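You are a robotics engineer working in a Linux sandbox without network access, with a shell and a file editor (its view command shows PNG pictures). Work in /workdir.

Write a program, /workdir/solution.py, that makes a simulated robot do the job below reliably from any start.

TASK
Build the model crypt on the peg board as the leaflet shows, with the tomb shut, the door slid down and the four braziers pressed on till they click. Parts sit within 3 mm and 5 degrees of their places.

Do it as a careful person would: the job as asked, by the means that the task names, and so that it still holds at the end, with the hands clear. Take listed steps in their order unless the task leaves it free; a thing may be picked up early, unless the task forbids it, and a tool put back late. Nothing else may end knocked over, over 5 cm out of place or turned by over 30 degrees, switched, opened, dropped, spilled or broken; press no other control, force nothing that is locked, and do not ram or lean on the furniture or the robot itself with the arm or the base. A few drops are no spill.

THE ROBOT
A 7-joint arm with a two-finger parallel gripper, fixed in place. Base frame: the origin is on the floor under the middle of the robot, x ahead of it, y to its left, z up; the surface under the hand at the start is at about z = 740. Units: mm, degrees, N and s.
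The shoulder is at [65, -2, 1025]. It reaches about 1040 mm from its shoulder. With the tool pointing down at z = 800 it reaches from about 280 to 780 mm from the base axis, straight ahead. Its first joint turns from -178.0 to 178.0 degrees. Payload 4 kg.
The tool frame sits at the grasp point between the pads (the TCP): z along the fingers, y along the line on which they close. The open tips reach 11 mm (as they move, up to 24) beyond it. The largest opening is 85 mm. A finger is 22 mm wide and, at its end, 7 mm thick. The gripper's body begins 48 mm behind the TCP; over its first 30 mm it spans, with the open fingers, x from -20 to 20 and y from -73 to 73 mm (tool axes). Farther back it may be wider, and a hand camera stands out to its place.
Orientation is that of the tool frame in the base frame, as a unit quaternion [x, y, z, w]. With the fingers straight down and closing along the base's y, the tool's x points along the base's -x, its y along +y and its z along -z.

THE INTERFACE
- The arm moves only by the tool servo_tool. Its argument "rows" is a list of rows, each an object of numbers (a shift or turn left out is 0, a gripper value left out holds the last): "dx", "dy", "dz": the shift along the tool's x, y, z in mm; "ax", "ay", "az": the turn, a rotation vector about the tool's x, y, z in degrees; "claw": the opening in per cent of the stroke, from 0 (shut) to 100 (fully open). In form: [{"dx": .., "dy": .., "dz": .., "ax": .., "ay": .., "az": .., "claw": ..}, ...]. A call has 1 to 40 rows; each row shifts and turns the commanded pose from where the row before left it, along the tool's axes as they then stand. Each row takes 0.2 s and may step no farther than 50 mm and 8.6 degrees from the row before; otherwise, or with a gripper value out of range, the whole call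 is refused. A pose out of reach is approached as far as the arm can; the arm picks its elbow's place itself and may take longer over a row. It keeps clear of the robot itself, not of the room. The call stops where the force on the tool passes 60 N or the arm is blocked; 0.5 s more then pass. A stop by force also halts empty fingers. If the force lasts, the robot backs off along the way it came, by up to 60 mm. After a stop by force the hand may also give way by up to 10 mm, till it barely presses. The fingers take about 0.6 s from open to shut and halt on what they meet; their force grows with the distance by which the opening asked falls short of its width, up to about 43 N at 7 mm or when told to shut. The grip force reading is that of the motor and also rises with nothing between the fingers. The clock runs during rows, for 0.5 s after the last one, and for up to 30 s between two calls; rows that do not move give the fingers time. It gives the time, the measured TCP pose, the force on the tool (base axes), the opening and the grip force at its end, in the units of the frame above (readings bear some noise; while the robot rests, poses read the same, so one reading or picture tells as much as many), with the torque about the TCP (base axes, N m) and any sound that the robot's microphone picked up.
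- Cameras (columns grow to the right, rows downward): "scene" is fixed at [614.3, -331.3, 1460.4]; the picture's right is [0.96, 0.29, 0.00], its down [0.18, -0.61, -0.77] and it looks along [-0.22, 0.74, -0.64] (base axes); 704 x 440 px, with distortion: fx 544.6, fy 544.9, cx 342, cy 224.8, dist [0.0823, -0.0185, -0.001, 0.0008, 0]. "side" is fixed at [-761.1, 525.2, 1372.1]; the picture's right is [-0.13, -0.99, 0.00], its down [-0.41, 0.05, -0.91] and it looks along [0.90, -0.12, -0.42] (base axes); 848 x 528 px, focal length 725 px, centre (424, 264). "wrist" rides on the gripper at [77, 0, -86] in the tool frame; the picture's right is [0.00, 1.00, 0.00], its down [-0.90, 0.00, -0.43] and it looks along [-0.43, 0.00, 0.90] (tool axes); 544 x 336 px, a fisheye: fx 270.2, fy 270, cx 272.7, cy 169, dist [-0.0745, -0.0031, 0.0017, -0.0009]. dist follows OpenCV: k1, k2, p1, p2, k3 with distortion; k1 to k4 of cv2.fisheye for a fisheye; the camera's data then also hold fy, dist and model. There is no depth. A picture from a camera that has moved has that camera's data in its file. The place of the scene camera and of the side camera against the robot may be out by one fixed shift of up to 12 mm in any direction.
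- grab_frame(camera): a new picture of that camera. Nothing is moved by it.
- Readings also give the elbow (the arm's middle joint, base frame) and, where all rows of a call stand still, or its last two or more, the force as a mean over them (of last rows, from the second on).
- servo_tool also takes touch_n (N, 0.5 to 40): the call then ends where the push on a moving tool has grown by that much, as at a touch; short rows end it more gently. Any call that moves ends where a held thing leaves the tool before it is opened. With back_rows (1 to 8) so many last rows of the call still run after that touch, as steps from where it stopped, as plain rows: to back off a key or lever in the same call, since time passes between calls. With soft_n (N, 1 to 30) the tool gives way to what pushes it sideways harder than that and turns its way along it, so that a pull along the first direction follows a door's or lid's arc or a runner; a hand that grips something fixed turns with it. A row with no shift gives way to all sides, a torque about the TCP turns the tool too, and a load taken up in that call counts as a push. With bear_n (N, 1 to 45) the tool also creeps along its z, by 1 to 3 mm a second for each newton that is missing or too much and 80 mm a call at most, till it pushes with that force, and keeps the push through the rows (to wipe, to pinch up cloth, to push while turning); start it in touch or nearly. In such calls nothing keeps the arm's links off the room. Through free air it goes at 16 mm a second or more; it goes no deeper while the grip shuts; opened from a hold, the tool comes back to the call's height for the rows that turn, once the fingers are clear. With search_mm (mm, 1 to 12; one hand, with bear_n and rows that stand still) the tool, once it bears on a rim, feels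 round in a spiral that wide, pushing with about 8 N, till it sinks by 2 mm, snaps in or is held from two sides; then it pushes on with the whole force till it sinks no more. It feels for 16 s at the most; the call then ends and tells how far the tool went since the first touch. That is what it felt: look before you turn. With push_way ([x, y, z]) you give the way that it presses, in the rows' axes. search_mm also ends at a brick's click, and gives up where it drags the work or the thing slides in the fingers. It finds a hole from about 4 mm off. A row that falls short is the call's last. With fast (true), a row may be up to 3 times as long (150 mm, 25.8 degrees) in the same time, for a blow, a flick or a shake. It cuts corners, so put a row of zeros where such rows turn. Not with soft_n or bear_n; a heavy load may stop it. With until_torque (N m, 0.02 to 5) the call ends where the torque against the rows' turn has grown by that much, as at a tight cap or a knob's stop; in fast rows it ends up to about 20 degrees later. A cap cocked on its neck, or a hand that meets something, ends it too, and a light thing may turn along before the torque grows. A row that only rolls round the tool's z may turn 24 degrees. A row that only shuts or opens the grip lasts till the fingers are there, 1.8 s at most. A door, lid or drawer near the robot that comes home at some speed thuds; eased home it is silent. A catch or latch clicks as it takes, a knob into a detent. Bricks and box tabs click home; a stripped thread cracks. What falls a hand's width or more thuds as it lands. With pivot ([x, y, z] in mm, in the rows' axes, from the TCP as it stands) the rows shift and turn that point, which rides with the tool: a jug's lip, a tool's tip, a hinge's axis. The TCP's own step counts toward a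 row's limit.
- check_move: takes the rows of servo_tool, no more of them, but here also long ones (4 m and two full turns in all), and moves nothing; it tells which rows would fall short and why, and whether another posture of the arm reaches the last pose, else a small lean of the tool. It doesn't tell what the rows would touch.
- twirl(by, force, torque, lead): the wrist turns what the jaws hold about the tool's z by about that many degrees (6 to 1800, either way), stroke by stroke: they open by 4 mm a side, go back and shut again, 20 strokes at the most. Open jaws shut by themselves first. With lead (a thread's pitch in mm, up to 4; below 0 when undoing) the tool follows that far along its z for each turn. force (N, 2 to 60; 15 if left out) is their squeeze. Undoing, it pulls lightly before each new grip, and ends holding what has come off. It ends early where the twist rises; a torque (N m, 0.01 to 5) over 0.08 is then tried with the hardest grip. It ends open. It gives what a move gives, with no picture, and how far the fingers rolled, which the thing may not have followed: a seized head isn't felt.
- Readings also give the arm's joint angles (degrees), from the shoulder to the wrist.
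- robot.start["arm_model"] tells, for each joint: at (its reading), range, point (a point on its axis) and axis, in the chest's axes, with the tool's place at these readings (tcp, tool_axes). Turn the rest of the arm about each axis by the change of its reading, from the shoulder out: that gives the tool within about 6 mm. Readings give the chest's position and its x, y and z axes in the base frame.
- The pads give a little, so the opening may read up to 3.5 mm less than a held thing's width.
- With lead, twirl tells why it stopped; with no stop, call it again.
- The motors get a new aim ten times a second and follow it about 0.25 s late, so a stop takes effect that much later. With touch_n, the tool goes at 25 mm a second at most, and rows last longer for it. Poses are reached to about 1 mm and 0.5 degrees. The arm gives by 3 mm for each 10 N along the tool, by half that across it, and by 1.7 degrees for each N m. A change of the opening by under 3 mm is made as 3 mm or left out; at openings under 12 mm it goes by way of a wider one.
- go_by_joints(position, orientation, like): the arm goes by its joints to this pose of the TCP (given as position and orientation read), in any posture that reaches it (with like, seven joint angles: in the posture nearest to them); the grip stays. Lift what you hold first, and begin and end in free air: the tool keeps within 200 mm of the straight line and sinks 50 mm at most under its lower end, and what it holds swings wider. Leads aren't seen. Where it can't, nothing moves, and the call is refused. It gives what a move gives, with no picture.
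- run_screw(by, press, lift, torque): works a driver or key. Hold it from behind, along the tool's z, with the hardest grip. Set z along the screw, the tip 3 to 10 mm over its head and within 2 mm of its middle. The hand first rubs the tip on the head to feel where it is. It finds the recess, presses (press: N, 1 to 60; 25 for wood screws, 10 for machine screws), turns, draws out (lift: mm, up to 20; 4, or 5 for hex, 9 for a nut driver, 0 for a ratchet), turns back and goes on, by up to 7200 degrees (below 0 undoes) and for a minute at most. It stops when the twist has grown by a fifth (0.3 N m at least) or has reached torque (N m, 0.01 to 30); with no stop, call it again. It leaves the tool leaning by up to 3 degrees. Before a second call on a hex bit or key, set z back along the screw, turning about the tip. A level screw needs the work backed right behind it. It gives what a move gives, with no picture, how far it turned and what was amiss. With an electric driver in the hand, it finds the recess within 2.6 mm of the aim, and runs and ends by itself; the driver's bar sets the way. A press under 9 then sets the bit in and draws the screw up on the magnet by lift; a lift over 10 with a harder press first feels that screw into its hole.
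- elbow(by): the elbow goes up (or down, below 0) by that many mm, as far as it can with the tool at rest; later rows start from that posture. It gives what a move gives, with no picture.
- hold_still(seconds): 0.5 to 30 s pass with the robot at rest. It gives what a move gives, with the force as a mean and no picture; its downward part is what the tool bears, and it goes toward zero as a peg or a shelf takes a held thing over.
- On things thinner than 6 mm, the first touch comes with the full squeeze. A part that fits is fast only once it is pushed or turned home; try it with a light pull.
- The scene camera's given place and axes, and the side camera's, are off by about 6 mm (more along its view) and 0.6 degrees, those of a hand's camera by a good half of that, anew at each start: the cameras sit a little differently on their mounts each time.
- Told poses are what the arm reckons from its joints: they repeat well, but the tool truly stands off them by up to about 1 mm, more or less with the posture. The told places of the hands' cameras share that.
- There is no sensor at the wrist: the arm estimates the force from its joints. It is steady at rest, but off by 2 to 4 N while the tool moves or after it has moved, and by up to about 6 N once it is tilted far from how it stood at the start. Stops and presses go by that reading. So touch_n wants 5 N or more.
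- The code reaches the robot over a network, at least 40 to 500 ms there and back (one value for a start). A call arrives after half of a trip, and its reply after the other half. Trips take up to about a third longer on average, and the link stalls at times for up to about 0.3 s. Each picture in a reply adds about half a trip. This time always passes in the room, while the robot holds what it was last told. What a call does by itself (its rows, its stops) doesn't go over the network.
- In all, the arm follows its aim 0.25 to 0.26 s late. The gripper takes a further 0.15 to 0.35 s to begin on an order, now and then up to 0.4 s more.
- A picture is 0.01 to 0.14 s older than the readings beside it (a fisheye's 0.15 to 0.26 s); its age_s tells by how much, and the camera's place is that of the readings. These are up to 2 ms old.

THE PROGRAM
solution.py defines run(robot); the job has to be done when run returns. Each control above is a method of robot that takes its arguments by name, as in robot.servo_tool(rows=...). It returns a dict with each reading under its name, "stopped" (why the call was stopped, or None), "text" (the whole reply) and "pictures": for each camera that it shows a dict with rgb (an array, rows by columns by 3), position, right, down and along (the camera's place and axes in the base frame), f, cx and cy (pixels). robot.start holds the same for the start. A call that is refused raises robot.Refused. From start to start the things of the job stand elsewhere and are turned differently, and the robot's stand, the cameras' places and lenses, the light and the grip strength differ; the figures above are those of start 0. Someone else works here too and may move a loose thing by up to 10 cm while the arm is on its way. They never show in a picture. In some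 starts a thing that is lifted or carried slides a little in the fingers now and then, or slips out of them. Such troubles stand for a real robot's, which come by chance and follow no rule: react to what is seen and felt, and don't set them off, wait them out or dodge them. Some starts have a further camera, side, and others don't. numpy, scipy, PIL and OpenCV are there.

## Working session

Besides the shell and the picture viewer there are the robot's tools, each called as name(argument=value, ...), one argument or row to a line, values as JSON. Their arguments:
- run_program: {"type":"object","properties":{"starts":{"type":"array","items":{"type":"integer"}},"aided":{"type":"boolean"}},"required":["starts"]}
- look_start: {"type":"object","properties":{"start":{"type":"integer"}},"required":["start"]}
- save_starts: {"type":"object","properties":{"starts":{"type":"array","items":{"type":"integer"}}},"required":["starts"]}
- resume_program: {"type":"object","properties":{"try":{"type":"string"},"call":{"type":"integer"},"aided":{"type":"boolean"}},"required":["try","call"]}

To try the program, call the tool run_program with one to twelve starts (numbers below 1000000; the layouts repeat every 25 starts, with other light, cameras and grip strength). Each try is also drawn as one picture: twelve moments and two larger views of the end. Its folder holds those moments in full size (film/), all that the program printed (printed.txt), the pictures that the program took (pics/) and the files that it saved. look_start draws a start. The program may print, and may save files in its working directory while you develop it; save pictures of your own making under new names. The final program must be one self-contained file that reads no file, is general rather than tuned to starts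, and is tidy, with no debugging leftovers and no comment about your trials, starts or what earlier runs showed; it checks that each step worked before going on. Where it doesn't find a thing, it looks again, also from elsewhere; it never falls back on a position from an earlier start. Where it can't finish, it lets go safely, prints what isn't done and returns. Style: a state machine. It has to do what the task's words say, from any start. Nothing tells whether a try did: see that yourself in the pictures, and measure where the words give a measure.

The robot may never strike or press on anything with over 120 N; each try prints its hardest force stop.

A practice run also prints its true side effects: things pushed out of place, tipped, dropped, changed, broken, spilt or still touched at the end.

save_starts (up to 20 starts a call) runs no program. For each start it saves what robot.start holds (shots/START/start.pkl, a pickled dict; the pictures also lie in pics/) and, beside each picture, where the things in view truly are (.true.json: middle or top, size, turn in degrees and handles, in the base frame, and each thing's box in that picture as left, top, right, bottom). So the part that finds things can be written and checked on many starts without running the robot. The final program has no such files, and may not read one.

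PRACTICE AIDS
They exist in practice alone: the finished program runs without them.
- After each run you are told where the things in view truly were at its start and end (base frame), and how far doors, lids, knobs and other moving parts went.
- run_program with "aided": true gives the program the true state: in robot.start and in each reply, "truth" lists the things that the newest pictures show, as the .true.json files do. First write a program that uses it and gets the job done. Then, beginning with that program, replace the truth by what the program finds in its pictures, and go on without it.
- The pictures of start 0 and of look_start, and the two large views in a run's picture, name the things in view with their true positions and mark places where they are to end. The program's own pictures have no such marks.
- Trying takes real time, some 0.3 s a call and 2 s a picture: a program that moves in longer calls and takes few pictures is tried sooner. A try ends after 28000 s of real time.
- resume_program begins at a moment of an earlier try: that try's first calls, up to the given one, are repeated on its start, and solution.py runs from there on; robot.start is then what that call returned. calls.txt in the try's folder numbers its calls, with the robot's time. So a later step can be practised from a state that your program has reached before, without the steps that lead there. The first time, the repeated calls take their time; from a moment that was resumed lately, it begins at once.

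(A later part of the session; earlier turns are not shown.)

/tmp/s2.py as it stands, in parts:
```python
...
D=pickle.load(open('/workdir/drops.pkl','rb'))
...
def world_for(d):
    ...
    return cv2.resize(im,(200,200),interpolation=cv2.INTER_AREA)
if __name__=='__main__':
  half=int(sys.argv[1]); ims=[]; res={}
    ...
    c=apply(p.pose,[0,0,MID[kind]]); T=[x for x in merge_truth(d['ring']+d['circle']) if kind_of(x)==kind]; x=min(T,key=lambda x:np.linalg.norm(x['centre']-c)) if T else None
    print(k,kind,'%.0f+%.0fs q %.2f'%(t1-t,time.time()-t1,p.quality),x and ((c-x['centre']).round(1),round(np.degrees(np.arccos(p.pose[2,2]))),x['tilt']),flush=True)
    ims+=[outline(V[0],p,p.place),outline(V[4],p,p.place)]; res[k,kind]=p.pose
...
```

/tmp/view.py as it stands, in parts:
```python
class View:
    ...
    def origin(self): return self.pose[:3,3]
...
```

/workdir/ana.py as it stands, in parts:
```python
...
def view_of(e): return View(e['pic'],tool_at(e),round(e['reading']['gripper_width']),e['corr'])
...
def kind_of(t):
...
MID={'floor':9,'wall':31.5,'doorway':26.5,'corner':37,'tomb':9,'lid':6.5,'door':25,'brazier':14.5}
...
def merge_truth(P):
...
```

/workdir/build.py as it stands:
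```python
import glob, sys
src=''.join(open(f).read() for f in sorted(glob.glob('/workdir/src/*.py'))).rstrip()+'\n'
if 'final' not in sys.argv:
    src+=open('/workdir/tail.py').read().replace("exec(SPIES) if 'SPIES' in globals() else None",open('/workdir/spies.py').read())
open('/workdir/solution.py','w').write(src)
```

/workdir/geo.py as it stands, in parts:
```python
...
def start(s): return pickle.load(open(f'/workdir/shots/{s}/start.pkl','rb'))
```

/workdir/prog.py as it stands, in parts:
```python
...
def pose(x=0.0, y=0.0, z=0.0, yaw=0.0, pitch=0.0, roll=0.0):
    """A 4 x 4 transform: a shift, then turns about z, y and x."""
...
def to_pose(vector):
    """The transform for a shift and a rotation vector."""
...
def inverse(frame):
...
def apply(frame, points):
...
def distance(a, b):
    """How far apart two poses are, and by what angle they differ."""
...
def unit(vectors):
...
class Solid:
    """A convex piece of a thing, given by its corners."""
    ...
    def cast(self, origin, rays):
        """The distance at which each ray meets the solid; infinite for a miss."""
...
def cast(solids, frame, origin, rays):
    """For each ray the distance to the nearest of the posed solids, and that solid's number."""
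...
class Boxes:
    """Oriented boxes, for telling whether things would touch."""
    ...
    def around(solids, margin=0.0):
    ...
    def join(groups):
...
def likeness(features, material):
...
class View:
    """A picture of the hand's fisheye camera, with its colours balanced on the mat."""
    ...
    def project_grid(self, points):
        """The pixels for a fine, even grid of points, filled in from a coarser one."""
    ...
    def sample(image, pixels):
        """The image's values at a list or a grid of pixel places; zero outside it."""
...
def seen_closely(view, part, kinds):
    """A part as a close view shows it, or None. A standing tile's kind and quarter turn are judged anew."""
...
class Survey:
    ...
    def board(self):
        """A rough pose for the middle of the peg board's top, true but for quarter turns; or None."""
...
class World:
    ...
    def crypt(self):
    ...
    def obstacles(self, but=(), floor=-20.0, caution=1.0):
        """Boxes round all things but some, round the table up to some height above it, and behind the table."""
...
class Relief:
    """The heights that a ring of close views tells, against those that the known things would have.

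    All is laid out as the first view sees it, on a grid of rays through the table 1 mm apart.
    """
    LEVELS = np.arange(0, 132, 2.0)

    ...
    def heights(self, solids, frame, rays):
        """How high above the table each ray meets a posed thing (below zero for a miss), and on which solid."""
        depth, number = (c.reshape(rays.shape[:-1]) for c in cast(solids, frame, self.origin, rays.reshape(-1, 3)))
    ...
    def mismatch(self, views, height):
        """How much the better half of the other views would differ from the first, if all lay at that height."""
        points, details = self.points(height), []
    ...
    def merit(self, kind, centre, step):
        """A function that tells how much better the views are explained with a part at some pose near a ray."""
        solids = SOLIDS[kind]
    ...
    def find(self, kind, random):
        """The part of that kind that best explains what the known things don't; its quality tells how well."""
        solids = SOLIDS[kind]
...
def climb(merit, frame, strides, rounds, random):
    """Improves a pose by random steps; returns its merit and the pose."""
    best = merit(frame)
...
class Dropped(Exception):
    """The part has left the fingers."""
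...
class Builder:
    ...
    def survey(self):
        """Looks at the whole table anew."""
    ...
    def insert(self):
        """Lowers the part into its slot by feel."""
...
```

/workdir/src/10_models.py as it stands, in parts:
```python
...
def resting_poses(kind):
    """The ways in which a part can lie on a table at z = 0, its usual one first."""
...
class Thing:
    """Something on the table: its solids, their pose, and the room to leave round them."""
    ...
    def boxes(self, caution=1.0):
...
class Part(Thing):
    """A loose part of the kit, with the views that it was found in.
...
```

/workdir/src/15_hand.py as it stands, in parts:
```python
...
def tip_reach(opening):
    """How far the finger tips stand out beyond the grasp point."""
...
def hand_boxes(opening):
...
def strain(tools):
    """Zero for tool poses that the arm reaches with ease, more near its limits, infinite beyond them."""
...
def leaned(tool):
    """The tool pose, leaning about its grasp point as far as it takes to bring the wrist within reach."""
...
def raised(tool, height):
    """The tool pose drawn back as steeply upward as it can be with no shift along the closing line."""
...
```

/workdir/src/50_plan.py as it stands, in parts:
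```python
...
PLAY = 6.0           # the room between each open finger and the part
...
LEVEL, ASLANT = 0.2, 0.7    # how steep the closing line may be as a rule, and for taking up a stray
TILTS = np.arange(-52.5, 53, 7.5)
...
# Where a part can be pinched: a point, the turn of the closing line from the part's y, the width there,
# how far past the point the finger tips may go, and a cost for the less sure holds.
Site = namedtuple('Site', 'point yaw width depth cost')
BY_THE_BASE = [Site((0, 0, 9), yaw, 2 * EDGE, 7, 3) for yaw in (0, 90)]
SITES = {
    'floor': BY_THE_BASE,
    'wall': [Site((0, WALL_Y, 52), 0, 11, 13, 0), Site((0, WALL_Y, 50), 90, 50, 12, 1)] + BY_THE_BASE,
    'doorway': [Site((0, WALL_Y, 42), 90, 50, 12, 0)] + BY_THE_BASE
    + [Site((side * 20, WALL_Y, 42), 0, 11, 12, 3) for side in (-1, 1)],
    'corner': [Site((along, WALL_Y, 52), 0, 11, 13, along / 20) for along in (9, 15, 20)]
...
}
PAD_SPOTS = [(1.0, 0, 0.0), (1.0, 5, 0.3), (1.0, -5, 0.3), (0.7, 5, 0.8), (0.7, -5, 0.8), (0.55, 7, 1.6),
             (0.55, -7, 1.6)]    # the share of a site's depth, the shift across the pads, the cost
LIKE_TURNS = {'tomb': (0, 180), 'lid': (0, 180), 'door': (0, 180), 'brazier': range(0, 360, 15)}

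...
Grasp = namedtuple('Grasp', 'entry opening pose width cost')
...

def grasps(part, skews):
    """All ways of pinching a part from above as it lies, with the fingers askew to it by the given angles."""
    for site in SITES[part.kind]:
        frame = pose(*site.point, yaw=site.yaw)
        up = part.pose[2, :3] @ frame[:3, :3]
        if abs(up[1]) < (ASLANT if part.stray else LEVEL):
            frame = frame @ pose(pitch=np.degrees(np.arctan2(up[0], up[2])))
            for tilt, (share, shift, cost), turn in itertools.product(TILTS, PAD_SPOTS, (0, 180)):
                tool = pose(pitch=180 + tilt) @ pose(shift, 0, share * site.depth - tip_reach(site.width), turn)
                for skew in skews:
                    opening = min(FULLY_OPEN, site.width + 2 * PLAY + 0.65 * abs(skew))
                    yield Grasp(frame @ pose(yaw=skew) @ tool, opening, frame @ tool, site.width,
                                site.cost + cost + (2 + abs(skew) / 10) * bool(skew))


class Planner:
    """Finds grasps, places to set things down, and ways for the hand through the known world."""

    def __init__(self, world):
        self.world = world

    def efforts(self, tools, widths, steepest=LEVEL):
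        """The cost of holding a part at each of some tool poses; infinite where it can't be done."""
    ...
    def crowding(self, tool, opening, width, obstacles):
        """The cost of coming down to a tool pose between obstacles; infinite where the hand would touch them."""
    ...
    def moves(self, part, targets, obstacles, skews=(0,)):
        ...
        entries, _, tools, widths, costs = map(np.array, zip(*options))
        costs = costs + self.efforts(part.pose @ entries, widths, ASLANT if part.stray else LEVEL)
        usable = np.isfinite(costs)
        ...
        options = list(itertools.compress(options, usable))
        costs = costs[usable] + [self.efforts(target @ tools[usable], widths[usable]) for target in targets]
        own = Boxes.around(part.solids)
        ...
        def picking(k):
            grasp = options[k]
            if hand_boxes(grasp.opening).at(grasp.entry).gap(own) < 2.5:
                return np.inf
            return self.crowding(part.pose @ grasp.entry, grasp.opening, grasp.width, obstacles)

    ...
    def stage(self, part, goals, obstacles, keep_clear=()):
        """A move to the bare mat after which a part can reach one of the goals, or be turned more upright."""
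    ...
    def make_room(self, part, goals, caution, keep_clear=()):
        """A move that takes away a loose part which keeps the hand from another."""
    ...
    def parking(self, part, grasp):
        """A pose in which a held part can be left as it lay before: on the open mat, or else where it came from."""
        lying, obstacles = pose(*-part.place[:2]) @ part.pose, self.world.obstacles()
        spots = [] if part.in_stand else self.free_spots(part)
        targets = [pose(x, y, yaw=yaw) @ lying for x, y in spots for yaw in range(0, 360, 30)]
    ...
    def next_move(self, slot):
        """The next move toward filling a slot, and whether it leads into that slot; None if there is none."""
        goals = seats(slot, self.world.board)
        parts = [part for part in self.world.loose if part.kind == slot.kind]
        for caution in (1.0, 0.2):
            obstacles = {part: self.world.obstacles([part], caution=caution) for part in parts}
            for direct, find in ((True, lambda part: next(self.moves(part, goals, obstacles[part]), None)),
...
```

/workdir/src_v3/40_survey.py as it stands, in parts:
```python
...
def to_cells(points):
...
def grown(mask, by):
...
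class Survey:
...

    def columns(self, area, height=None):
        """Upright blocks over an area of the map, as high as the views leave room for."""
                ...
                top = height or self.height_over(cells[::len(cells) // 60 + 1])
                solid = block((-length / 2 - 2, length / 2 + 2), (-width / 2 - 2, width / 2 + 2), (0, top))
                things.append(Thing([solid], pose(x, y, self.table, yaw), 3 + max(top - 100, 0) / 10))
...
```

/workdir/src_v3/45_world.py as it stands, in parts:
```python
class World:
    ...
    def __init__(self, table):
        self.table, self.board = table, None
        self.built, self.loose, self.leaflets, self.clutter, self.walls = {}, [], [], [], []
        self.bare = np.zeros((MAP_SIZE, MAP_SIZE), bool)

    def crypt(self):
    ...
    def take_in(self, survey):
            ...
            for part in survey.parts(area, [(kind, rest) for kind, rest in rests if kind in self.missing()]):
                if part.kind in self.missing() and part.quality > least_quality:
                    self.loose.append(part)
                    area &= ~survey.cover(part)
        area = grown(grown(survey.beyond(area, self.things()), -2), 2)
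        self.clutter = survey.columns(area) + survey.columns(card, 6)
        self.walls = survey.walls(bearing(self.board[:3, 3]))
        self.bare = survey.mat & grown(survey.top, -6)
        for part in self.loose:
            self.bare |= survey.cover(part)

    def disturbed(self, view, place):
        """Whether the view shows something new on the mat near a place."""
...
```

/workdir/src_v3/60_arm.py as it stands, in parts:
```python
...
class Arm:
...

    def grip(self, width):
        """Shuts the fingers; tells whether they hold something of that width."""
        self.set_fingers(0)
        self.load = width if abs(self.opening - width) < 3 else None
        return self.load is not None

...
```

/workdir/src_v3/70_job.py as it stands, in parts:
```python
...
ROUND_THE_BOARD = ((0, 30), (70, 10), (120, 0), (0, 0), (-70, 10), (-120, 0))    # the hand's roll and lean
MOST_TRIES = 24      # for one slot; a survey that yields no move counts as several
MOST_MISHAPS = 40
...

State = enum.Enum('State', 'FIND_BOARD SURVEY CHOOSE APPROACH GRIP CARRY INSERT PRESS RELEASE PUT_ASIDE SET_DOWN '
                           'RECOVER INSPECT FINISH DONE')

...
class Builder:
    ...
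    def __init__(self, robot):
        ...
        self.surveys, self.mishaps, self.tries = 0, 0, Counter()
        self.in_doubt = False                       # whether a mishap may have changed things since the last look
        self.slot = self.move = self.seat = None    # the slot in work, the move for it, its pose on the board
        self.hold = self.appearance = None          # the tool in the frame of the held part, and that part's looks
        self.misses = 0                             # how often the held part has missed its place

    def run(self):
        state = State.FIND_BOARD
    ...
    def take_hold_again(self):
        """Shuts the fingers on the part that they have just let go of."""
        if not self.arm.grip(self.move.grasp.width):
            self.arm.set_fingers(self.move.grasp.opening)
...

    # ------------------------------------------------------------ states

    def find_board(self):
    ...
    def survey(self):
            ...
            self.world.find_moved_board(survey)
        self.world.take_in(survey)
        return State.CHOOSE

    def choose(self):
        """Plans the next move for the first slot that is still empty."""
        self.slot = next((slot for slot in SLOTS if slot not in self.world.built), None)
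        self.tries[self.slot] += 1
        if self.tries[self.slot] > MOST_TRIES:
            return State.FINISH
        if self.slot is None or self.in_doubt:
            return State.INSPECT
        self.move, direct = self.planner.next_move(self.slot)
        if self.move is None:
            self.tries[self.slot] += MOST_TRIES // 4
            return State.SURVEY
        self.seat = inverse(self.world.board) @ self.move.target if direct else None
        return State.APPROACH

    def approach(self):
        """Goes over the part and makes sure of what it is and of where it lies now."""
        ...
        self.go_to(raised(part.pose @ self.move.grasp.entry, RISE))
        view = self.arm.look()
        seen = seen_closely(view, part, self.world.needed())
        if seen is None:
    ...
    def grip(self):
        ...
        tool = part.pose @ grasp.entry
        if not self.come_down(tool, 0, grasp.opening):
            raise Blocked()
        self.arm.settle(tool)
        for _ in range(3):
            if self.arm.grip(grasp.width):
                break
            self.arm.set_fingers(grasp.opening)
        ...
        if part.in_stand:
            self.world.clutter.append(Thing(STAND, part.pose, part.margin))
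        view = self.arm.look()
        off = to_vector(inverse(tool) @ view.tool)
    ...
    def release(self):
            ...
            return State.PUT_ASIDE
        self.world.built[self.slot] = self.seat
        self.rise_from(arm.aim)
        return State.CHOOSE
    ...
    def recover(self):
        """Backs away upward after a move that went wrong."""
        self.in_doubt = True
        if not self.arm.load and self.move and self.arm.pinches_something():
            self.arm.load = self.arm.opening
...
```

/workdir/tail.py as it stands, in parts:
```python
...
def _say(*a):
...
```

```bash
cd /workdir; python - <<'E'
def sub(f,a,b,n=1):
    s=open(f).read(); assert s.count(a)>=1,(f,a); open(f,'w').write(s.replace(a,b) if n==0 else s.replace(a,b,n))
s=open('src/50_plan.py').read()
a=s.index('def grasps(part, skews):'); b=s.index('class Planner:')
s=s[:a]+'''def grasps(part, skews):
    """All ways of pinching a part from above as it lies, with the fingers askew to it by the given angles."""
    sites, spots, plays, steepest = SITES[part.kind], PAD_SPOTS, [PLAY], LEVEL
    if part.stray:
        sites, spots = sites + STRAY_SITES.get(part.kind, []), spots + STRAY_SPOTS
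        plays, steepest = [PLAY, PLAY / 2], ASLANT
    for site in sites:
        frame = pose(*site.point, yaw=site.yaw, roll=site.roll)
        up = part.pose[2, :3] @ frame[:3, :3]
        if abs(up[1]) < steepest:
            frame = frame @ pose(pitch=np.degrees(np.arctan2(up[0], up[2])))
            for tilt, (share, shift, cost), turn in itertools.product(TILTS, spots, (0, 180)):
                tool = pose(pitch=180 + tilt) @ pose(shift, 0, share * site.depth - tip_reach(site.width), turn)
                for skew, play in itertools.product(skews, plays):
                    opening = min(FULLY_OPEN, site.width + 2 * play + 0.65 * abs(skew))
                    yield Grasp(frame @ pose(yaw=skew) @ tool, opening, frame @ tool, site.width,
                                site.cost + cost + (2 + abs(skew) / 10) * bool(skew) + PLAY - play)


'''+s[b:]
s=s.replace('''# how far past the point the finger tips may go, and a cost for the less sure holds.
Site = namedtuple('Site', 'point yaw width depth cost')''','''# how far past the point the finger tips may go, a cost for the less sure holds, and the line's rise.
Site = namedtuple('Site', 'point yaw width depth cost roll', defaults=[0])''')
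s=s.replace('''PAD_SPOTS = [''','''STRAY_SITES = {
    'floor': [Site((x, y, 6), 0, 12, 8, 2, 90) for x in (-18, 18) for y in (-18, 18)],
    'tomb': [Site((0, 0, 9), 0, 18, 8, 2, 90)],
    'lid': [Site((0, 0, 2), 90, 15, 1.8, 3), Site((0, 0, 2), 0, 33, 1.8, 3), Site((0, 0, 6), 0, 13, 8, 3, 90)],
    'door': [Site((0, 0, 25), 0, 50, 2, 3, 90), Site((0, 0, 20), 90, 30, 2, 3), Site((0, 0, 8), 0, 4, 7, 3)],
    'brazier': [Site((0, 0, 14), yaw, 18, 7, 0) for yaw in range(0, 180, 10) if yaw % 30]
    + [Site((0, 0, 14.5), 0, 29, 7, 4, 90)],
}
PAD_SPOTS = [''')
s=s.replace('''LIKE_TURNS =''','''STRAY_SPOTS = [(0.55, 0, 1.2), (0.25, 0, 3), (0.25, 7, 4), (0.25, -7, 4), (0.7, 10, 4), (0.7, -10, 4)]
LIKE_TURNS =''')
open('src/50_plan.py','w').write(s)
E
python /tmp/p1.py
```

```text
0 lid [-40. -13.   8.] up [-0.01 -0.08 -1.  ] gap -1.9 9s cost 4.8 w 33 tilt 4 slant -0.08 rest -0.98
2 wall [-118.  -13.    7.] up [ 0.01 -1.   -0.01] gap -0.2 1s cost 3.4 w 50.8 tilt 0 slant -0.01 rest -0.01
3 floor [-10. -17.  14.] up [-0.    0.14  0.99] gap 1.9 1s cost 4.3 w 50.8 tilt 8 slant -0.00 rest 1.00
4 tomb [ 35. -34.  18.] up [-0.78  0.23 -0.58] gap -1.3 1s cost 4.2 w 42 tilt 26 slant -0.23 rest 0.00
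8 doorway [147.  36.  10.] up [-0.02 -0.15  0.99] gap -1.3 1s cost 0.2 w 50 tilt 8 slant 0.02 rest 1.00
9 doorway [-14. -84.  20.] up [-0.27 -0.96 -0.03] gap 1.5 1s cost 10.1 w 50.8 tilt 54 slant -0.27 rest 1.00
10 corner [-114.   80.   10.] up [-0.01 -0.96 -0.28] gap -0.7 2s cost 0.8 w 11 tilt 8 slant 0.01 rest -0.00
11 corner [-12. -46.  25.] up [-0.02 -0.99  0.15] gap -6.9 2s cost 5.5 w 11 tilt 30 slant 0.02 rest 1.00
11 doorway [ -6. -65.  30.] up [ 0.02 -0.23  0.97] gap 0.5 1s cost 0.3 w 50 tilt 8 slant -0.02 rest 1.00
12 door [ 13. -32.  35.] up [0.98 0.   0.22] gap 1.4 1s cost 1.2 w 11 tilt 8 slant -0.00 rest 0.22
13 brazier [-27. -19.  22.] up [0.97 0.1  0.21] gap -0.8 4s 
14 brazier [-27. -19.  21.] up [-0.28  0.94  0.18] gap -2.9 5s 
16 brazier [33. 46. 22.] up [-0.95 -0.13  0.29] gap -2.3 19s 
17 brazier [ 30. -55.  27.] up [-0.31 -0.6   0.74] gap -6.4 11s 
18 tomb [88. -8. 10.] up [ 0.09 -0.1  -0.99] gap -1.4 2s cost 14.1 w 42 tilt 32 slant -0.10 rest 0.00
19 lid [88. -8. 12.] up [-0.07 -0.01 -1.  ] gap 5.1 2s cost 11.9 w 44 tilt 38 slant 0.01 rest 0.00
```

```bash
cd /workdir; python - <<'E'
def sub(f,a,b,n=1):
    s=open(f).read(); assert s.count(a)>=1,(f,a); open(f,'w').write(s.replace(a,b) if n==0 else s.replace(a,b,n))
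sub('src/50_plan.py','''        costs = costs + self.efforts(part.pose @ entries, widths, ASLANT if part.stray else LEVEL)''','''        steepest = ASLANT if part.stray else LEVEL
        costs = costs + self.efforts(part.pose @ entries, widths, steepest)''')
sub('src/50_plan.py','''[self.efforts(target @ tools[usable], widths[usable]) for target in targets]''','''[self.efforts(target @ tools[usable], widths[usable], steepest) for target in targets]''')
E
cat > /tmp/p2.py <<'E'
import sys; sys.path.insert(0,'/tmp'); sys.path.insert(0,'/workdir')
from s2 import *
d=D[16]; W=world_for(d); W.loose=[]; P=Planner(W); obs=W.obstacles(); print([s.kind for s in W.built][-5:])
def feasible(p):
    O=list(grasps(p,(0,)))
    E,_,T,w,c=map(np.array,zip(*O)); c=c+P.efforts(p.pose@E,w,ASLANT)
    for k in np.argsort(c)[:np.isfinite(c).sum()]:
        g=O[k]
        if hand_boxes(g.opening).at(p.pose@g.entry).gap(obs,2)<1: continue
        if np.isfinite(P.crowding(p.pose@g.entry,g.opening,g.width,obs)): return True
    return False
rng=np.random.default_rng(0); n=ok=0
cr=Boxes.join([t.boxes(0) for t in W.crypt()])
while n<50:
    x,y=rng.uniform(-60,60,2); yaw=rng.uniform(0,360)
    p=Part('brazier',W.board@pose(x,y,12,yaw)@resting_poses('brazier')[0],stray=True)
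    if p.boxes(0).gap(cr)<-1.5: continue
    f=feasible(p); n+=1; ok+=f; print((round(x),round(y),round(yaw%180),int(f)),end=' ',flush=True)
print(ok,n)
E
time python /tmp/p2.py
```

```text
['corner', 'corner', 'corner', 'corner', 'door']
(16, -28, 15, 1) (52, 38, 1, 0) (-39, 44, 15, 0) (-45, 20, 53, 0) (27, 3, 112, 0) (-2, 47, 156, 0) (47, -33, 44, 0) (-50, 40, 103, 0) (-31, 45, 21, 0) (-20, -42, 162, 1) (36, -32, 19, 0) (-11, -36, 33, 0) (-47, 15, 154, 1) (-7, 55, 180, 1) (54, -5, 93, 1) (52, -46, 82, 0) (39, -2, 84, 1) (36, 51, 96, 1) (31, 2, 154, 0) (47, -33, 45, 0) (37, 7, 104, 1) (-10, 38, 46, 0) (11, 42, 52, 0) (-11, 49, 16, 1) (39, -10, 119, 0) (18, -27, 73, 0) (-23, -28, 131, 1) (46, 1, 124, 0) (46, 37, 60, 0) (43, -30, 51, 0) (-13, 49, 22, 0) (9, -37, 9, 1) (3, -49, 173, 1) (-37, 21, 70, 1) (-51, 0, 88, 1) (-39, -13, 23, 1) (27, -49, 142, 0) (45, -3, 149, 0) (32, 50, 46, 0) (-51, -52, 133, 0) (21, -22, 76, 0) (-49, 9, 71, 0) (37, -1, 176, 1) (-2, 38, 37, 0) (19, 50, 23, 0) (40, -14, 117, 0) (-9, 45, 31, 0) (25, 35, 108, 0) (-21, 36, 81, 1) (-46, -11, 0, 1) 18 50
real	1m21.793s
user	1m26.222s
sys	0m0.223s
```

```bash
cd /workdir; sed -i 's/O=list(grasps(p,(0,)))/O=list(grasps(p,(0,15,-15,30,-30)))/' /tmp/p2.py; time python /tmp/p2.py
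```

```text
['corner', 'corner', 'corner', 'corner', 'door']
(16, -28, 15, 1) (52, 38, 1, 0) (-39, 44, 15, 0) (-45, 20, 53, 0) (27, 3, 112, 1) (-2, 47, 156, 0) (47, -33, 44, 0) (-50, 40, 103, 0) (-31, 45, 21, 0) (-20, -42, 162, 1) (36, -32, 19, 0) (-11, -36, 33, 0) (-47, 15, 154, 1) (-7, 55, 180, 1) (54, -5, 93, 1) (52, -46, 82, 0) (39, -2, 84, 1) (36, 51, 96, 1) (31, 2, 154, 1) (47, -33, 45, 0) (37, 7, 104, 1) (-10, 38, 46, 1) (11, 42, 52, 1) (-11, 49, 16, 1) (39, -10, 119, 1) (18, -27, 73, 0) (-23, -28, 131, 1) (46, 1, 124, 1) (46, 37, 60, 0) (43, -30, 51, 0) (-13, 49, 22, 1) (9, -37, 9, 1) (3, -49, 173, 1) (-37, 21, 70, 1) (-51, 0, 88, 1) (-39, -13, 23, 1) (27, -49, 142, 0) (45, -3, 149, 1) (32, 50, 46, 0) (-51, -52, 133, 0) (21, -22, 76, 1) (-49, 9, 71, 1) (37, -1, 176, 1) (-2, 38, 37, 1) (19, 50, 23, 1) (40, -14, 117, 0) (-9, 45, 31, 0) (25, 35, 108, 1) (-21, 36, 81, 1) (-46, -11, 0, 1) 31 50
real	5m37.367s
user	5m26.676s
sys	0m0.963s
```

```bash
cd /workdir; python - <<'E'
def sub(f,a,b,n=1):
    s=open(f).read(); assert s.count(a)>=1,(f,a); open(f,'w').write(s.replace(a,b) if n==0 else s.replace(a,b,n))
s=open('src/50_plan.py').read()
a=s.index('def grasps(part, skews):'); b=s.index('class Planner:')
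s=s[:a]+'''def grasps(part, skews):
    """All ways of pinching a part from above as it lies, with the fingers askew to it by the given angles."""
    sites, spots, steepest = SITES[part.kind], PAD_SPOTS, LEVEL
    entries = [(skew, 2 * PLAY + 0.65 * abs(skew), 0) for skew in skews]
    if part.stray:
        sites, spots, steepest = sites + STRAY_SITES.get(part.kind, []), spots + STRAY_SPOTS, ASLANT
        entries += [(skew, PLAY + 0.36 * abs(skew), 3) for skew in range(-45, 46, 15)]
    for site in sites:
        frame = pose(*site.point, yaw=site.yaw, roll=site.roll)
        up = part.pose[2, :3] @ frame[:3, :3]
        if abs(up[1]) < steepest:
            frame = frame @ pose(pitch=np.degrees(np.arctan2(up[0], up[2])))
            for tilt, (share, shift, cost), turn in itertools.product(TILTS, spots, (0, 180)):
                tool = pose(pitch=180 + tilt) @ pose(shift, 0, share * site.depth - tip_reach(site.width), turn)
                for skew, room, risk in entries:
                    yield Grasp(frame @ pose(yaw=skew) @ tool, min(FULLY_OPEN, site.width + room), frame @ tool,
                                site.width, site.cost + cost + risk + (2 + abs(skew) / 10) * bool(skew))


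'''+s[b:]
s=s.replace('''            if hand_boxes(grasp.opening).at(grasp.entry).gap(own) < 2.5:
                return np.inf
''','''            hand = hand_boxes(grasp.opening).at(grasp.entry)
            if hand.at(part.pose).gap(obstacles, 1) < 1 or hand.gap(own) < 2.5:
                return np.inf
''')
open('src/50_plan.py','w').write(s)
E
cat > /tmp/p2.py <<'E'
import sys; sys.path.insert(0,'/tmp'); sys.path.insert(0,'/workdir')
from s2 import *
d=D[16]; W=world_for(d); W.loose=[]; P=Planner(W); obs=W.obstacles()
rng=np.random.default_rng(0); n=ok=0
cr=Boxes.join([t.boxes(0) for t in W.crypt()]); half=int(sys.argv[1]); k=0
while k<40:
    x,y=rng.uniform(-60,60,2); yaw=rng.uniform(0,360)
    p=Part('brazier',W.board@pose(x,y,12,yaw)@resting_poses('brazier')[0],stray=True)
    if p.boxes(0).gap(cr)<-1.5: continue
    k+=1
    if k%2!=half: continue
    t=time.time(); m=P.stage(p,[],obs); f=m is not None; n+=1; ok+=f; print((round(x),round(y),round(yaw%180),m and round(float(m.cost)),round(time.time()-t)),end=' ',flush=True)
print(ok,n)
E
python -c "import dev"; (OMP_NUM_THREADS=1 timeout 570 python /tmp/p2.py 0 > /tmp/o0 2>&1 &) ; sleep 2; OMP_NUM_THREADS=1 timeout 570 python /tmp/p2.py 1; cat /tmp/o0
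```

```text
(16, -28, 15, 11, 4) (-39, 44, 15, None, 4) (27, 3, 112, 12, 4) (47, -33, 44, None, 4) (-31, 45, 21, None, 4) (36, -32, 19, None, 4) (-47, 15, 154, 9, 4) (54, -5, 93, 10, 3) (39, -2, 84, 7, 3) (31, 2, 154, 6, 3) (37, 7, 104, 9, 3) (11, 42, 52, 10, 4) (39, -10, 119, 12, 3) (-23, -28, 131, 12, 4) (46, 37, 60, None, 3) (-13, 49, 22, 14, 4) (3, -49, 173, 8, 2) (-51, 0, 88, 10, 3) (27, -49, 142, None, 4) (32, 50, 46, None, 4) 13 20
(52, 38, 1, None, 4) (-45, 20, 53, 17, 4) (-2, 47, 156, 16, 4) (-50, 40, 103, None, 4) (-20, -42, 162, 13, 4) (-11, -36, 33, 13, 5) (-7, 55, 180, 10, 4) (52, -46, 82, None, 4) (36, 51, 96, None, 4) (47, -33, 45, None, 4) (-10, 38, 46, 11, 4) (-11, 49, 16, 14, 4) (18, -27, 73, 14, 3) (46, 1, 124, 13, 3) (43, -30, 51, 17, 3) (9, -37, 9, 13, 3) (-37, 21, 70, 12, 3) (-39, -13, 23, 4, 2) (45, -3, 149, 6, 2) (-51, -52, 133, None, 3) 14 20
```

```bash
cd /workdir; cat > src/47_stray.py <<'E'
# ---------------------------------------------------------------- finding a part that fell on other things

def climb(merit, frame, strides, rounds, random):
    """Improves a pose by random steps; returns its merit and the pose."""
    best = merit(frame)
    for _ in range(rounds):
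        step = to_pose(random.normal(0, strides * random.uniform(0.2, 1)) * (random.random(6) < 0.6))
        trial = pose(*frame[:3, 3]) @ step @ pose(*-frame[:3, 3]) @ frame
        value = merit(trial)
        if value > best:
            best, frame = value, trial
    return best, frame


def corners_of(kind):
    return np.concatenate([solid.corners for solid in SOLIDS[kind]])


def size_of(kind):
    return np.linalg.norm(np.ptp(corners_of(kind), axis=0))


def area_of(kind):
    """The area that a part covers, on average over all sides."""
    return ConvexHull(corners_of(kind)).area / 4


class Relief:
    """The heights that a ring of close views tells, against those that the known things would have.

    All is laid out as the first view sees it, on a grid of rays through the table 1 mm apart.
    """
    LEVELS = np.arange(0, 132, 2.0)

    def __init__(self, views, world, spot):
        self.table, self.origin = world.table, views[0].origin
        axis = np.arange(-170, 170, 1.0)
        x, y = np.meshgrid(spot[0] + axis, spot[1] + axis)
        self.ground = np.stack([x, y, np.full_like(x, self.table)], -1)
        self.rays = unit(self.ground - self.origin)
        pixels = views[0].project_grid(self.ground)
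        colour, usable = View.sample(views[0].colour, pixels), View.sample(views[0].open, pixels) > 0.99
        usable &= View.sample(np.float32(world.top), to_cells(self.ground)) > 0.5
        self.likeness = {material: likeness(colour, material) for material in MATERIALS}

        self.known, explained = np.zeros(x.shape), np.float64(View.sample(views[0].into_mat, pixels) > -1)
        for thing in world.crypt() + world.loose + world.fixtures:
            height, number = self.heights(thing.solids, thing.pose, self.rays)
            for k, solid in enumerate(thing.solids):
                shown = (number == k) & (height > self.known)
                self.known[shown], explained[shown] = height[shown], self.likeness[solid.material][shown]
        for thing in world.leaflets:
            usable &= ~grown(self.heights(thing.solids, thing.pose, self.rays)[0] > 0, 16)
        self.likeness = {material: (like - explained) * usable for material, like in self.likeness.items()}

        costs = np.array([self.mismatch(views, level) for level in self.LEVELS])
        nearby = [self.known, cv2.dilate(self.known, np.ones((7, 7))), cv2.erode(self.known, np.ones((7, 7)))]
        known_cost = np.take_along_axis(costs, self.level(np.array(nearby)), 0).min(0)
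        self.gains = np.clip((known_cost - costs) / (0.02 + 0.5 * costs.min(0)), -1, 1) * usable
        beneath = Boxes(pose(z=self.table - 100), (2000, 2000, 100))
        self.hard = Boxes.join([beneath] + [thing.boxes(0) for thing in world.crypt()])
        self.supports = Boxes.join([self.hard] + [thing.boxes(0) for thing in world.loose + world.fixtures])

    def level(self, heights):
        return np.clip(np.round(heights / 2), 0, len(self.LEVELS) - 1).astype(int)

    def points(self, height):
        return self.ground + (self.origin - self.ground) * (height / (self.origin[2] - self.table))

    def heights(self, solids, frame, rays):
        """How high above the table each ray meets a posed thing (below zero for a miss), and on which solid."""
        depth, number = (c.reshape(rays.shape[:-1]) for c in cast(solids, frame, self.origin, rays.reshape(-1, 3)))
        return np.maximum(self.origin[2] + depth * rays[..., 2] - self.table, -1), number

    def mismatch(self, views, height):
        """How much the better half of the other views would differ from the first, if all lay at that height."""
        points, details = self.points(height), []
        for view in views:
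            pixels = view.project_grid(points)
            colour = view.sample(view.colour, pixels)
            details.append((colour - 0.8 * cv2.blur(colour, (15, 15)), view.sample(view.open, pixels) > 0.99))
        costs = [cv2.GaussianBlur(np.where(shown, np.minimum(np.abs(detail - details[0][0]).sum(-1), 0.4), 0.3),
                                  (0, 0), 2) for detail, shown in details[1:]]
        return np.sort(costs, 0)[:len(costs) // 2].mean(0)

    def merit(self, kind, centre, step):
        """A function that tells how much better the views are explained with a part at some pose near a ray."""
        solids, corners, reach, area = SOLIDS[kind], corners_of(kind), int(size_of(kind)), area_of(kind)
        rows, columns = (index[max(centre[0] - reach, 0):centre[0] + reach:step,
                               max(centre[1] - reach, 0):centre[1] + reach:step].ravel()
                         for index in np.indices(self.known.shape))
        rays, known, gains = self.rays[rows, columns], self.known[rows, columns], self.gains[:, rows, columns]
        colours = np.array([self.likeness[solid.material][rows, columns] for solid in solids])
        frames, halves = inverse(self.hard.frames), self.hard.halves

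        def merit(frame):
            height, number = self.heights(solids, frame, rays)
            shown = np.flatnonzero(height > known)
            gain = gains[self.level(height[shown]), shown] + colours[number[shown], shown]
            points = apply(frame, corners) @ frames[:, :3, :3].transpose(0, 2, 1) + frames[:, None, :3, 3]
            sunk = (halves[:, None] - np.abs(points)).min(2).max()
            return gain.sum() * step ** 2 / area - 0.05 * max(sunk - 1.5, 0)
        return merit

    def fit(self, kind, centre, place, random):
        """The part that fits best about a place, from random turns by ever finer steps, and laid on what bears it."""
        size, back = size_of(kind), pose(*-np.mean([solid.centre for solid in SOLIDS[kind]], 0))
        found = [(0, to_pose(np.r_[place, turn])) for turn in Rotation.random(240, random).as_rotvec(degrees=True)]
        for keep, rounds, stride, fineness in ((240, 25, 0.1, 14), (60, 60, 0.07, 20), (15, 120, 0.04, 30),
                                               (4, 200, 0.02, 50)):
            merit, strides = self.merit(kind, centre, round(size / fineness)), stride * np.repeat([size, 150], 3)
            found = [climb(lambda f: merit(f @ back), frame, strides, rounds, random) for _, frame in found[:keep]]
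            found.sort(key=lambda pair: -pair[0])
        quality, frame = found[0][0], found[0][1] @ back
        if kind == 'brazier':
            x, y, z = frame[:3, 2]
            frame = pose(*frame[:3, 3], yaw=np.degrees(np.arctan2(y, x)), pitch=np.degrees(np.arccos(z)))
        floating = max(Boxes.around(SOLIDS[kind]).at(frame).gap(self.supports), 0)
        return Part(kind, pose(*floating * self.rays[centre]) @ frame, quality - 0.05 * floating, stray=True)

    def find(self, kind, random):
        """The part of that kind that best explains what the known things don't; its quality tells how well."""
        gains, size = np.where(self.LEVELS[:, None, None] > self.known + 2, self.gains, 0), size_of(kind)
        colour = np.max([self.likeness[solid.material] for solid in SOLIDS[kind]], 0)
        promise, points = np.maximum(gains.max(0) + colour, 0.01) ** 2, self.points(self.LEVELS[gains.argmax(0), None])
        peaks, parts = cv2.GaussianBlur(promise, (0, 0), size / 5), []
        for _ in range(3):
            centre = np.unravel_index(peaks.argmax(), peaks.shape)
            away = np.hypot(*(index - at for index, at in zip(np.indices(peaks.shape), centre))) / size
            place = np.average(points[away < 0.3], 0, promise[away < 0.3]) + size / 10 * self.rays[centre]
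            parts.append(self.fit(kind, centre, place, random))
            peaks[away < 0.6] = 0
        return max(parts, key=lambda part: part.quality)


E
python - <<'E'
def sub(f,a,b,n=1):
    s=open(f).read(); assert s.count(a)>=1,(f,a); open(f,'w').write(s.replace(a,b) if n==0 else s.replace(a,b,n))
sub('src/45_world.py','''        self.bare = np.zeros((MAP_SIZE, MAP_SIZE), bool)
''','''        self.fixtures = []    # the clutter that is known not to be a part of the kit
        self.top = self.bare = np.zeros((MAP_SIZE, MAP_SIZE), bool)
''')
sub('src/45_world.py','''        self.clutter = survey.columns(area) + survey.columns(card, 6)
''','''        self.clutter = survey.columns(area) + survey.columns(card, 'wood', 4)
        if not self.missing():
            self.fixtures = list(self.clutter)
''')
sub('src/45_world.py','''        self.bare = survey.mat & grown(survey.top, -6)
''','''        self.top = grown(survey.top, -6)
        self.bare = survey.mat & self.top
''')
sub('src/40_survey.py','def columns(self, area, height=None):',"def columns(self, area, material='stone', height=None):")
sub('src/40_survey.py','''(-width / 2 - 2, width / 2 + 2), (0, top))''','''(-width / 2 - 2, width / 2 + 2), (0, top), material)''')
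sub('src/45_world.py',"survey.columns(card, 'wood', 4)","survey.columns(card, 'wood', 6)")
E
cat > /tmp/s3.py <<'E'
import sys; sys.path.insert(0,'/tmp'); sys.path.insert(0,'/workdir')
from s2 import *
# all strays of a scene one after the other, then false-positive probes
SC={0:['lid'],2:['wall'],3:['floor'],4:['tomb'],9:['doorway'],12:['door'],13:['brazier'],16:['brazier'],18:['tomb'],6:[],15:[]}
def wf(d):
    W=world_for(d); W.fixtures=[Thing([Solid(s.corners,'wood' if s.half[2]<3.1 else 'stone') for s in t.solids],t.pose,t.margin) for t in W.clutter]
    W.top=np.zeros(W.bare.shape,np.uint8); cv2.fillConvexPoly(W.top,cv2.convexHull(cv2.findNonZero(np.uint8(W.bare))),1); return W
if __name__=='__main__':
  half=int(sys.argv[1])
  for k in list(SC)[half::2]:
    d=D[k]; W=wf(d); V=[view_of(e) for e in d['ring']]; W.follow_board(V[:3]); rng=np.random.default_rng(0)
    print(k,[(kind_of(t),apply(inverse(W.board),t['centre']).round().tolist()) for t in d['strays']],flush=True)
    for kind in SC[k]:
        t=time.time(); p=Relief(V,W,W.board[:3,3]).find(kind,rng); W.loose.append(p)
        c=apply(p.pose,[0,0,MID[kind]]); T=[x for x in merge_truth(d['ring']+d['circle']) if kind_of(x)==kind]; x=min(T,key=lambda x:np.linalg.norm(x['centre']-c)) if T else None
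        print('  ',k,kind,'%.0fs q %.2f'%(time.time()-t,p.quality),x and ((c-x['centre']).round(1),round(np.degrees(np.arccos(p.pose[2,2]))),x['tilt']),flush=True)
    R=Relief(V,W,W.board[:3,3])
    for kind in ('floor','wall','lid','door','brazier'):
        p=R.find(kind,rng); print('     probe',kind,'%.2f'%p.quality,apply(inverse(W.board),p.place).round(),flush=True)
E
python -c "import dev"; (OMP_NUM_THREADS=1 python /tmp/s3.py 0 > /tmp/o0 2>&1 &) ; sleep 2; (OMP_NUM_THREADS=1 python /tmp/s3.py 1 > /tmp/o1 2>&1 &); sleep 1; echo started
```

```text
started
```

```bash
cd /workdir; python - <<'E'
def sub(f,a,b,n=1):
    s=open(f).read(); assert s.count(a)>=1,(f,a); open(f,'w').write(s.replace(a,b) if n==0 else s.replace(a,b,n))
J='src/70_job.py'
sub(J,"""State = enum.Enum('State', 'FIND_BOARD SURVEY CHOOSE APPROACH GRIP CARRY INSERT PRESS RELEASE PUT_ASIDE SET_DOWN '
                           'RECOVER INSPECT FINISH DONE')""","""State = enum.Enum('State', 'FIND_BOARD SURVEY SEARCH CHOOSE APPROACH GRIP CARRY INSERT PRESS RELEASE PUT_ASIDE '
                           'SET_DOWN RECOVER INSPECT FINISH DONE')""")
sub(J,"MOST_TRIES = 24 ","RING_HEIGHT, RING_RADIUS = 280.0, 70.0    # of the camera's stations for a close search\nMOST_TRIES = 24 ")
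sub(J,"""        self.misses = 0                             # how often the held part has missed its place
""","""        self.misses = 0                             # how often the held part has missed its place
        self.trouble_spots = []                     # where the hand was at the latest mishaps
""")
sub(J,"""    # ------------------------------------------------------------ states
""","""    def ring(self, spot):
        \"\"\"Close pictures from straight over a spot and from round about there.\"\"\"
        views, obstacles, first = [], self.world.obstacles(), self.random.uniform(0, 45)
        for radius, direction in [(0, 0)] + [(RING_RADIUS, first + 45 * k) for k in range(8)]:
            eye = apply(pose(*spot, self.world.table + RING_HEIGHT, direction), [radius, 0, 0])
            goal = leaned(looking(eye, 0))
            if np.isfinite(strain(goal)) and hand_boxes(FULLY_OPEN).at(goal).gap(obstacles, 20) > 15:
                self.go_to(goal)
                views.append(self.arm.look())
        return views

    # ------------------------------------------------------------ states
""")
sub(J,"""        self.world.take_in(survey)
        return State.CHOOSE

""","""        self.world.take_in(survey)
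        return State.SEARCH if self.world.missing() else State.CHOOSE

    def search(self):
        \"\"\"Looks closely for a missing part: on the board, where things went wrong, and where something new lies.\"\"\"
        spots, strays = [], []
        for spot in [self.world.board[:2, 3]] + self.trouble_spots + self.world.novelties()[:2]:
            if all(np.linalg.norm(spot - other) > 90 for other in spots):
                spots.append(spot)
                views = self.ring(spot)
                if len(views) > 4:
                    relief = Relief(views, self.world, spot)
                    strays += [relief.find(kind, self.random) for kind in self.world.missing()]
        strays = [stray for stray in strays if stray.quality > 0.25]
        if strays:
            self.world.take_in_stray(max(strays, key=lambda stray: stray.quality * area_of(stray.kind)))
        return State.CHOOSE

""")
sub(J,"""        view = self.arm.look()
        seen = seen_closely(""","""        if part.stray:
            return State.GRIP
        view = self.arm.look()
        seen = seen_closely(""")
sub(J,"""        if not self.come_down(tool, 0, grasp.opening):
            raise Blocked()
        self.arm.settle(tool)
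        for _ in range(3):
            if self.arm.grip(grasp.width):
""","""        self.in_doubt |= part.stray
        if self.come_down(tool, 0, grasp.opening):
            self.arm.settle(tool)
        elif not part.stray or distance(self.arm.tool, tool)[0] > 5:
            raise Blocked()
        for _ in range(3):
            if self.arm.grip(grasp.width, grasp.opening - 2 if part.stray else grasp.width + 3):
""")
sub(J,"""        if not self.arm.grip(self.move.grasp.width):""","""        if not self.arm.grip(self.move.grasp.width, self.move.grasp.width + 3):""")
sub(J,"""            self.world.clutter.append(Thing(STAND, part.pose, part.margin))
""","""            for things in (self.world.clutter, self.world.fixtures):
                things.append(Thing(STAND, part.pose, part.margin))
""")
sub(J,"""        self.world.built[self.slot] = self.seat
""","""        self.world.built[self.slot] = self.world.placed[self.slot] = self.seat
""")
sub(J,"""        self.in_doubt = True
        if not self.arm.load and""","""        self.in_doubt, self.trouble_spots = True, [self.arm.tool[:2, 3]] + self.trouble_spots[:1]
        if not self.arm.load and""")
sub(J,"""        self.in_doubt = False
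        for slot, presence""","""        self.in_doubt, self.world.built = False, dict(self.world.placed)
        for slot, presence""")
sub('src/60_arm.py','''    def grip(self, width):
        """Shuts the fingers; tells whether they hold something of that width."""
        self.set_fingers(0)
        self.load = width if abs(self.opening - width) < 3 else None
''','''    def grip(self, width, widest):
        """Shuts the fingers; tells whether they hold something of about that width."""
        self.set_fingers(0)
        self.load = width if width - 3 < self.opening < widest else None
''')
W='src/45_world.py'
sub(W,'''        self.built, self.loose, self.leaflets, self.clutter, self.walls = {}, [], [], [], []
''','''        self.placed, self.built = {}, {}    # the poses of all parts that were built in, and of those still there
        self.loose, self.leaflets, self.clutter, self.walls = [], [], [], []
''')
sub(W,'''                if part.kind in self.missing() and part.quality > least_quality:
''','''                others = Boxes.join([thing.boxes(0) for thing in self.crypt() + self.loose])
                if part.kind in self.missing() and part.quality > least_quality and part.boxes(0).gap(others) > -2.5:
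''')
sub(W,'''    def disturbed(self''','''    def novelties(self):
        """The places of the clutter that stands apart from all fixtures, the bulkiest first."""
        new = [thing for thing in self.clutter if all(thing.boxes().gap(old.boxes()) > 0 for old in self.fixtures)]
        return [thing.place[:2] for thing in sorted(new, key=lambda thing: -thing.solids[0].radius)]

    def take_in_stray(self, stray):
        """Adds a stray to the loose parts, in place of the clutter that it was taken for."""
        self.clutter = self.fixtures + [thing for thing in self.clutter if thing.boxes().gap(stray.boxes()) > 0]
        self.loose.append(stray)

    def disturbed(self''')
P='src/50_plan.py'
sub(P,'''        parts = [part for part in self.world.loose if part.kind == slot.kind]
        for caution in (1.0, 0.2):
''','''        for stray, caution in itertools.product([part for part in self.world.loose if part.stray], (1.0, 0.2)):
            move = self.stage(stray, [], self.world.obstacles([stray], caution=caution)) \\
                or self.make_room(stray, [], caution)
            if move:
                return move, False
        parts = [part for part in self.world.loose if part.kind == slot.kind and not part.stray]
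        for caution in (1.0, 0.2):
''')
sub(P,'''        """The next move toward filling a slot, and whether it leads into that slot; None if there is none."""''','''        """The next move toward filling a slot (or None), and whether it leads into it. Strays are cleared first."""''')
sub(P,'''        lying, obstacles = pose(*-part.place[:2]) @ part.pose, self.world.obstacles()
''','''        height = apply(part.pose, corners_of(part.kind))[:, 2].min() - self.world.table
        lying, obstacles = pose(*-part.place[:2], -height) @ part.pose, self.world.obstacles()
''')
E
sleep 420; cat /tmp/o0 /tmp/o1
```

```text
0 [('lid', [-39.0, -13.0, 7.0])]
   0 lid 26s q 2.31 (array([-0.4,  0.3,  1.1]), 178, 165)
     probe floor 0.02 [ 30. 203.  12.]
     probe wall 0.01 [ 38. 203.  22.]
     probe lid 0.34 [ 1. -0. 24.]
     probe door -0.00 [12. 10.  5.]
     probe brazier 0.45 [-60. -26.   8.]
3 [('floor', [-11.0, -17.0, 12.0])]
   3 floor 28s q 2.65 (array([ 0.7, -0.4,  1.5]), 7, 8)
     probe floor 0.02 [-12. -10.  12.]
     probe wall 0.01 [-121. -106.   23.]
     probe lid 0.01 [-174.   66.   -8.]
     probe door 0.03 [216.  17.  -7.]
     probe brazier 0.43 [ 12. -66.   8.]
9 [('doorway', [-18.0, -86.0, 31.0])]
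   9 doorway 38s q 1.33 (array([ 0.9, -1.5,  0.6]), 92, 90)
     probe floor 0.11 [  87. -164.    9.]
     probe wall 0.06 [  98. -168.   29.]
     probe lid 0.30 [  77. -162.   -4.]
     probe door 0.23 [  85. -167.   -2.]
     probe brazier 1.93 [  63. -152.   -3.]
13 [('door', [6.0, -29.0, 34.0])]
   13 brazier 54s q 1.95 (array([-148.4,   55.5,   27. ]), 80, 84)
2 [('wall', [-132.0, -20.0, 11.0]), ('lid', [-39.0, -13.0, 7.0])]
   2 wall 27s q 1.60 (array([ 0.2, -0.2,  2.6]), 90, 90)
     probe floor 0.65 [-32. -12.   1.]
     probe wall 0.01 [-44. -10.   4.]
     probe lid 2.35 [-39. -13.   9.]
     probe door 0.67 [-42. -19.   8.]
     probe brazier 1.32 [-49. -27.   8.]
4 [('floor', [-10.0, -18.0, 12.0]), ('tomb', [38.0, -34.0, 12.0])]
   4 tomb 36s q 2.08 (array([-1.5,  1. ,  6.6]), 126, 90)
     probe floor 2.67 [-10. -18.  14.]
     probe wall 1.19 [-9.  7. 24.]
     probe lid 1.51 [-8. -5. 14.]
     probe door 1.43 [-15. -16.  11.]
     probe brazier 1.18 [-27. -38.  10.]
12 [('door', [6.0, -29.0, 34.0])]
   12 door 31s q 0.30 (array([-0.9,  0.8, -1.9]), 78, 77)
     probe floor 0.01 [51. 93. 37.]
     probe wall 0.01 [ 69. 102.  44.]
     probe lid 0.00 [-119.  133.   10.]
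     probe door 0.02 [-12. -29.   7.]
```

```bash
sleep 400; tail -n +22 /tmp/o0; tail -n +21 /tmp/o1; pgrep -f s3.py
```

```text
13 [('door', [6.0, -29.0, 34.0])]
   13 brazier 54s q 1.95 (array([-148.4,   55.5,   27. ]), 80, 84)
     probe floor 0.08 [  9. -31.  11.]
     probe wall 0.02 [-56. -60.  17.]
     probe lid 0.18 [ -5. -27.  25.]
     probe door 0.35 [ 14. -32.  35.]
     probe brazier 0.43 [58. 56. 58.]
18 [('tomb', [89.0, -12.0, 9.0])]
   18 tomb 37s q 2.16 (array([ 0.4, -0.8,  0.8]), 173, 0)
     probe floor 0.01 [-160.  -11.   -3.]
     probe wall 0.01 [-207.  -39.   17.]
     probe lid 0.03 [ 88. -22.   3.]
     probe door 0.02 [-194.  -39.    7.]
     probe brazier 0.17 [-146.   -9.    9.]
15 []
     probe floor 0.16 [-196.  -54.   11.]
     probe wall 0.09 [-200.  -48.   14.]
     probe lid 0.19 [-190.  -50.   -2.]
     probe door 0.16 [-195.  -40.   20.]
     probe brazier 0.63 [ 57. -61.  48.]
     probe brazier 0.36 [ 60. -56.  45.]
16 []
   16 brazier 61s q 1.61 (array([146.3,  88.6,  26.6]), 74, 85)
     probe floor 0.16 [-196.  -53.   13.]
     probe wall 0.09 [-202.  -56.    5.]
     probe lid 0.18 [-196.  -42.    8.]
     probe door 0.16 [-202.  -46.   17.]
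     probe brazier 0.59 [ 61. -58.  42.]
6 [('wall', [-138.0, 39.0, 11.0])]
     probe floor 2.47 [-143.   35.   -7.]
     probe wall 1.82 [-132.   53.    6.]
     probe lid 1.88 [-145.   34.   -5.]
     probe door 1.66 [-140.   35.   -8.]
     probe brazier 1.46 [-148.   42.   -6.]
```

```bash
cd /workdir; python - <<'E'
def sub(f,a,b,n=1):
    s=open(f).read(); assert s.count(a)>=1,(f,a); open(f,'w').write(s.replace(a,b) if n==0 else s.replace(a,b,n))
sub('src/70_job.py',"if stray.quality > 0.25]","if stray.quality > LEAST_QUALITY.get(stray.kind, 0.25)]")
sub('src/47_stray.py',"def climb(","LEAST_QUALITY = {'tomb': 0.7, 'lid': 0.7, 'brazier': 0.9}    # small parts fit more easily where there is none\n\n\ndef climb(")
E
cat >> spies.py <<'E'
_spy(Relief, 'find', lambda o, s, k, r: f"{k} q {o.quality:.2f} at {o.place.round()} board {apply(inverse(_B[0].world.board), o.place).round()} up {o.pose[2, :3]}")
_spy(World, 'take_in', lambda o, w, s: ' '.join(f"{p.kind}:{p.quality:.2f}:{p.pose[2, 2]:.2f}" for p in w.loose if p.quality < 0.6 or p.pose[2, 2] < 0.99 and p.kind != 'brazier'))
E
cat > exp_fall.py <<'E'

# ---- practice experiment: let parts fall on the way, then carry on as after a slip
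_carry = Builder.carry
_plan = {}
def _exp(self):
    x = self.arm.robot.start['position'][0]
    rng = np.random.default_rng(int(x * 10) + self.arm.robot.n)
    if not _plan:
        r0 = np.random.default_rng(int(x * 10) + SEED)
        for k, how in zip(r0.permutation([r0.integers(0, 3), r0.integers(3, 7), r0.integers(7, 12), r0.integers(11, 16)]), ('board', 'board', 'board', 'thing')): _plan[int(k)] = how
        _plan[99] = None
    if self.seat is None or SLOTS.index(self.slot) not in _plan:
        return _carry(self)
    how = _plan.pop(SLOTS.index(self.slot))
    board = self.world.board
    hover = raised(self.target() @ self.hold, RISE)
    off = (board[:2, 3] - self.target()[:2, 3]) * rng.uniform(-0.2, 0.7) + rng.uniform(-18, 18, 2)
    if how == 'thing':
        T = [t for t in self.world.loose + self.world.clutter if np.linalg.norm(t.place[:2] - SHOULDER[:2]) < 640 and t.boxes().corners()[:, 2].max() < 830]
        if T:
            off = T[rng.integers(len(T))].place[:2] - self.target()[:2, 3] + rng.uniform(-15, 15, 2)
            hover = pose(z=max(0, 860 - (hover @ inverse(self.hold))[2, 3])) @ hover
    goal = leaned(pose(*off, 5) @ hover)
    if np.isfinite(strain(goal)) and hand_boxes(FULLY_OPEN).at(goal).gap(self.world.obstacles()) > 5:
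        self.go_to(goal)
    else:
        self.go_to(hover)
    _say('!!! FALL', how, self.slot.kind, apply(inverse(board), self.held_pose()[:3, 3]).round())
    self.arm.set_fingers(FULLY_OPEN)
    raise Dropped()
Builder.carry = _exp
E
python build.py; echo "SEED = 0" >> solution.py; cat exp_fall.py >> solution.py; python -c "import solution"
```

```text
(no output)
```

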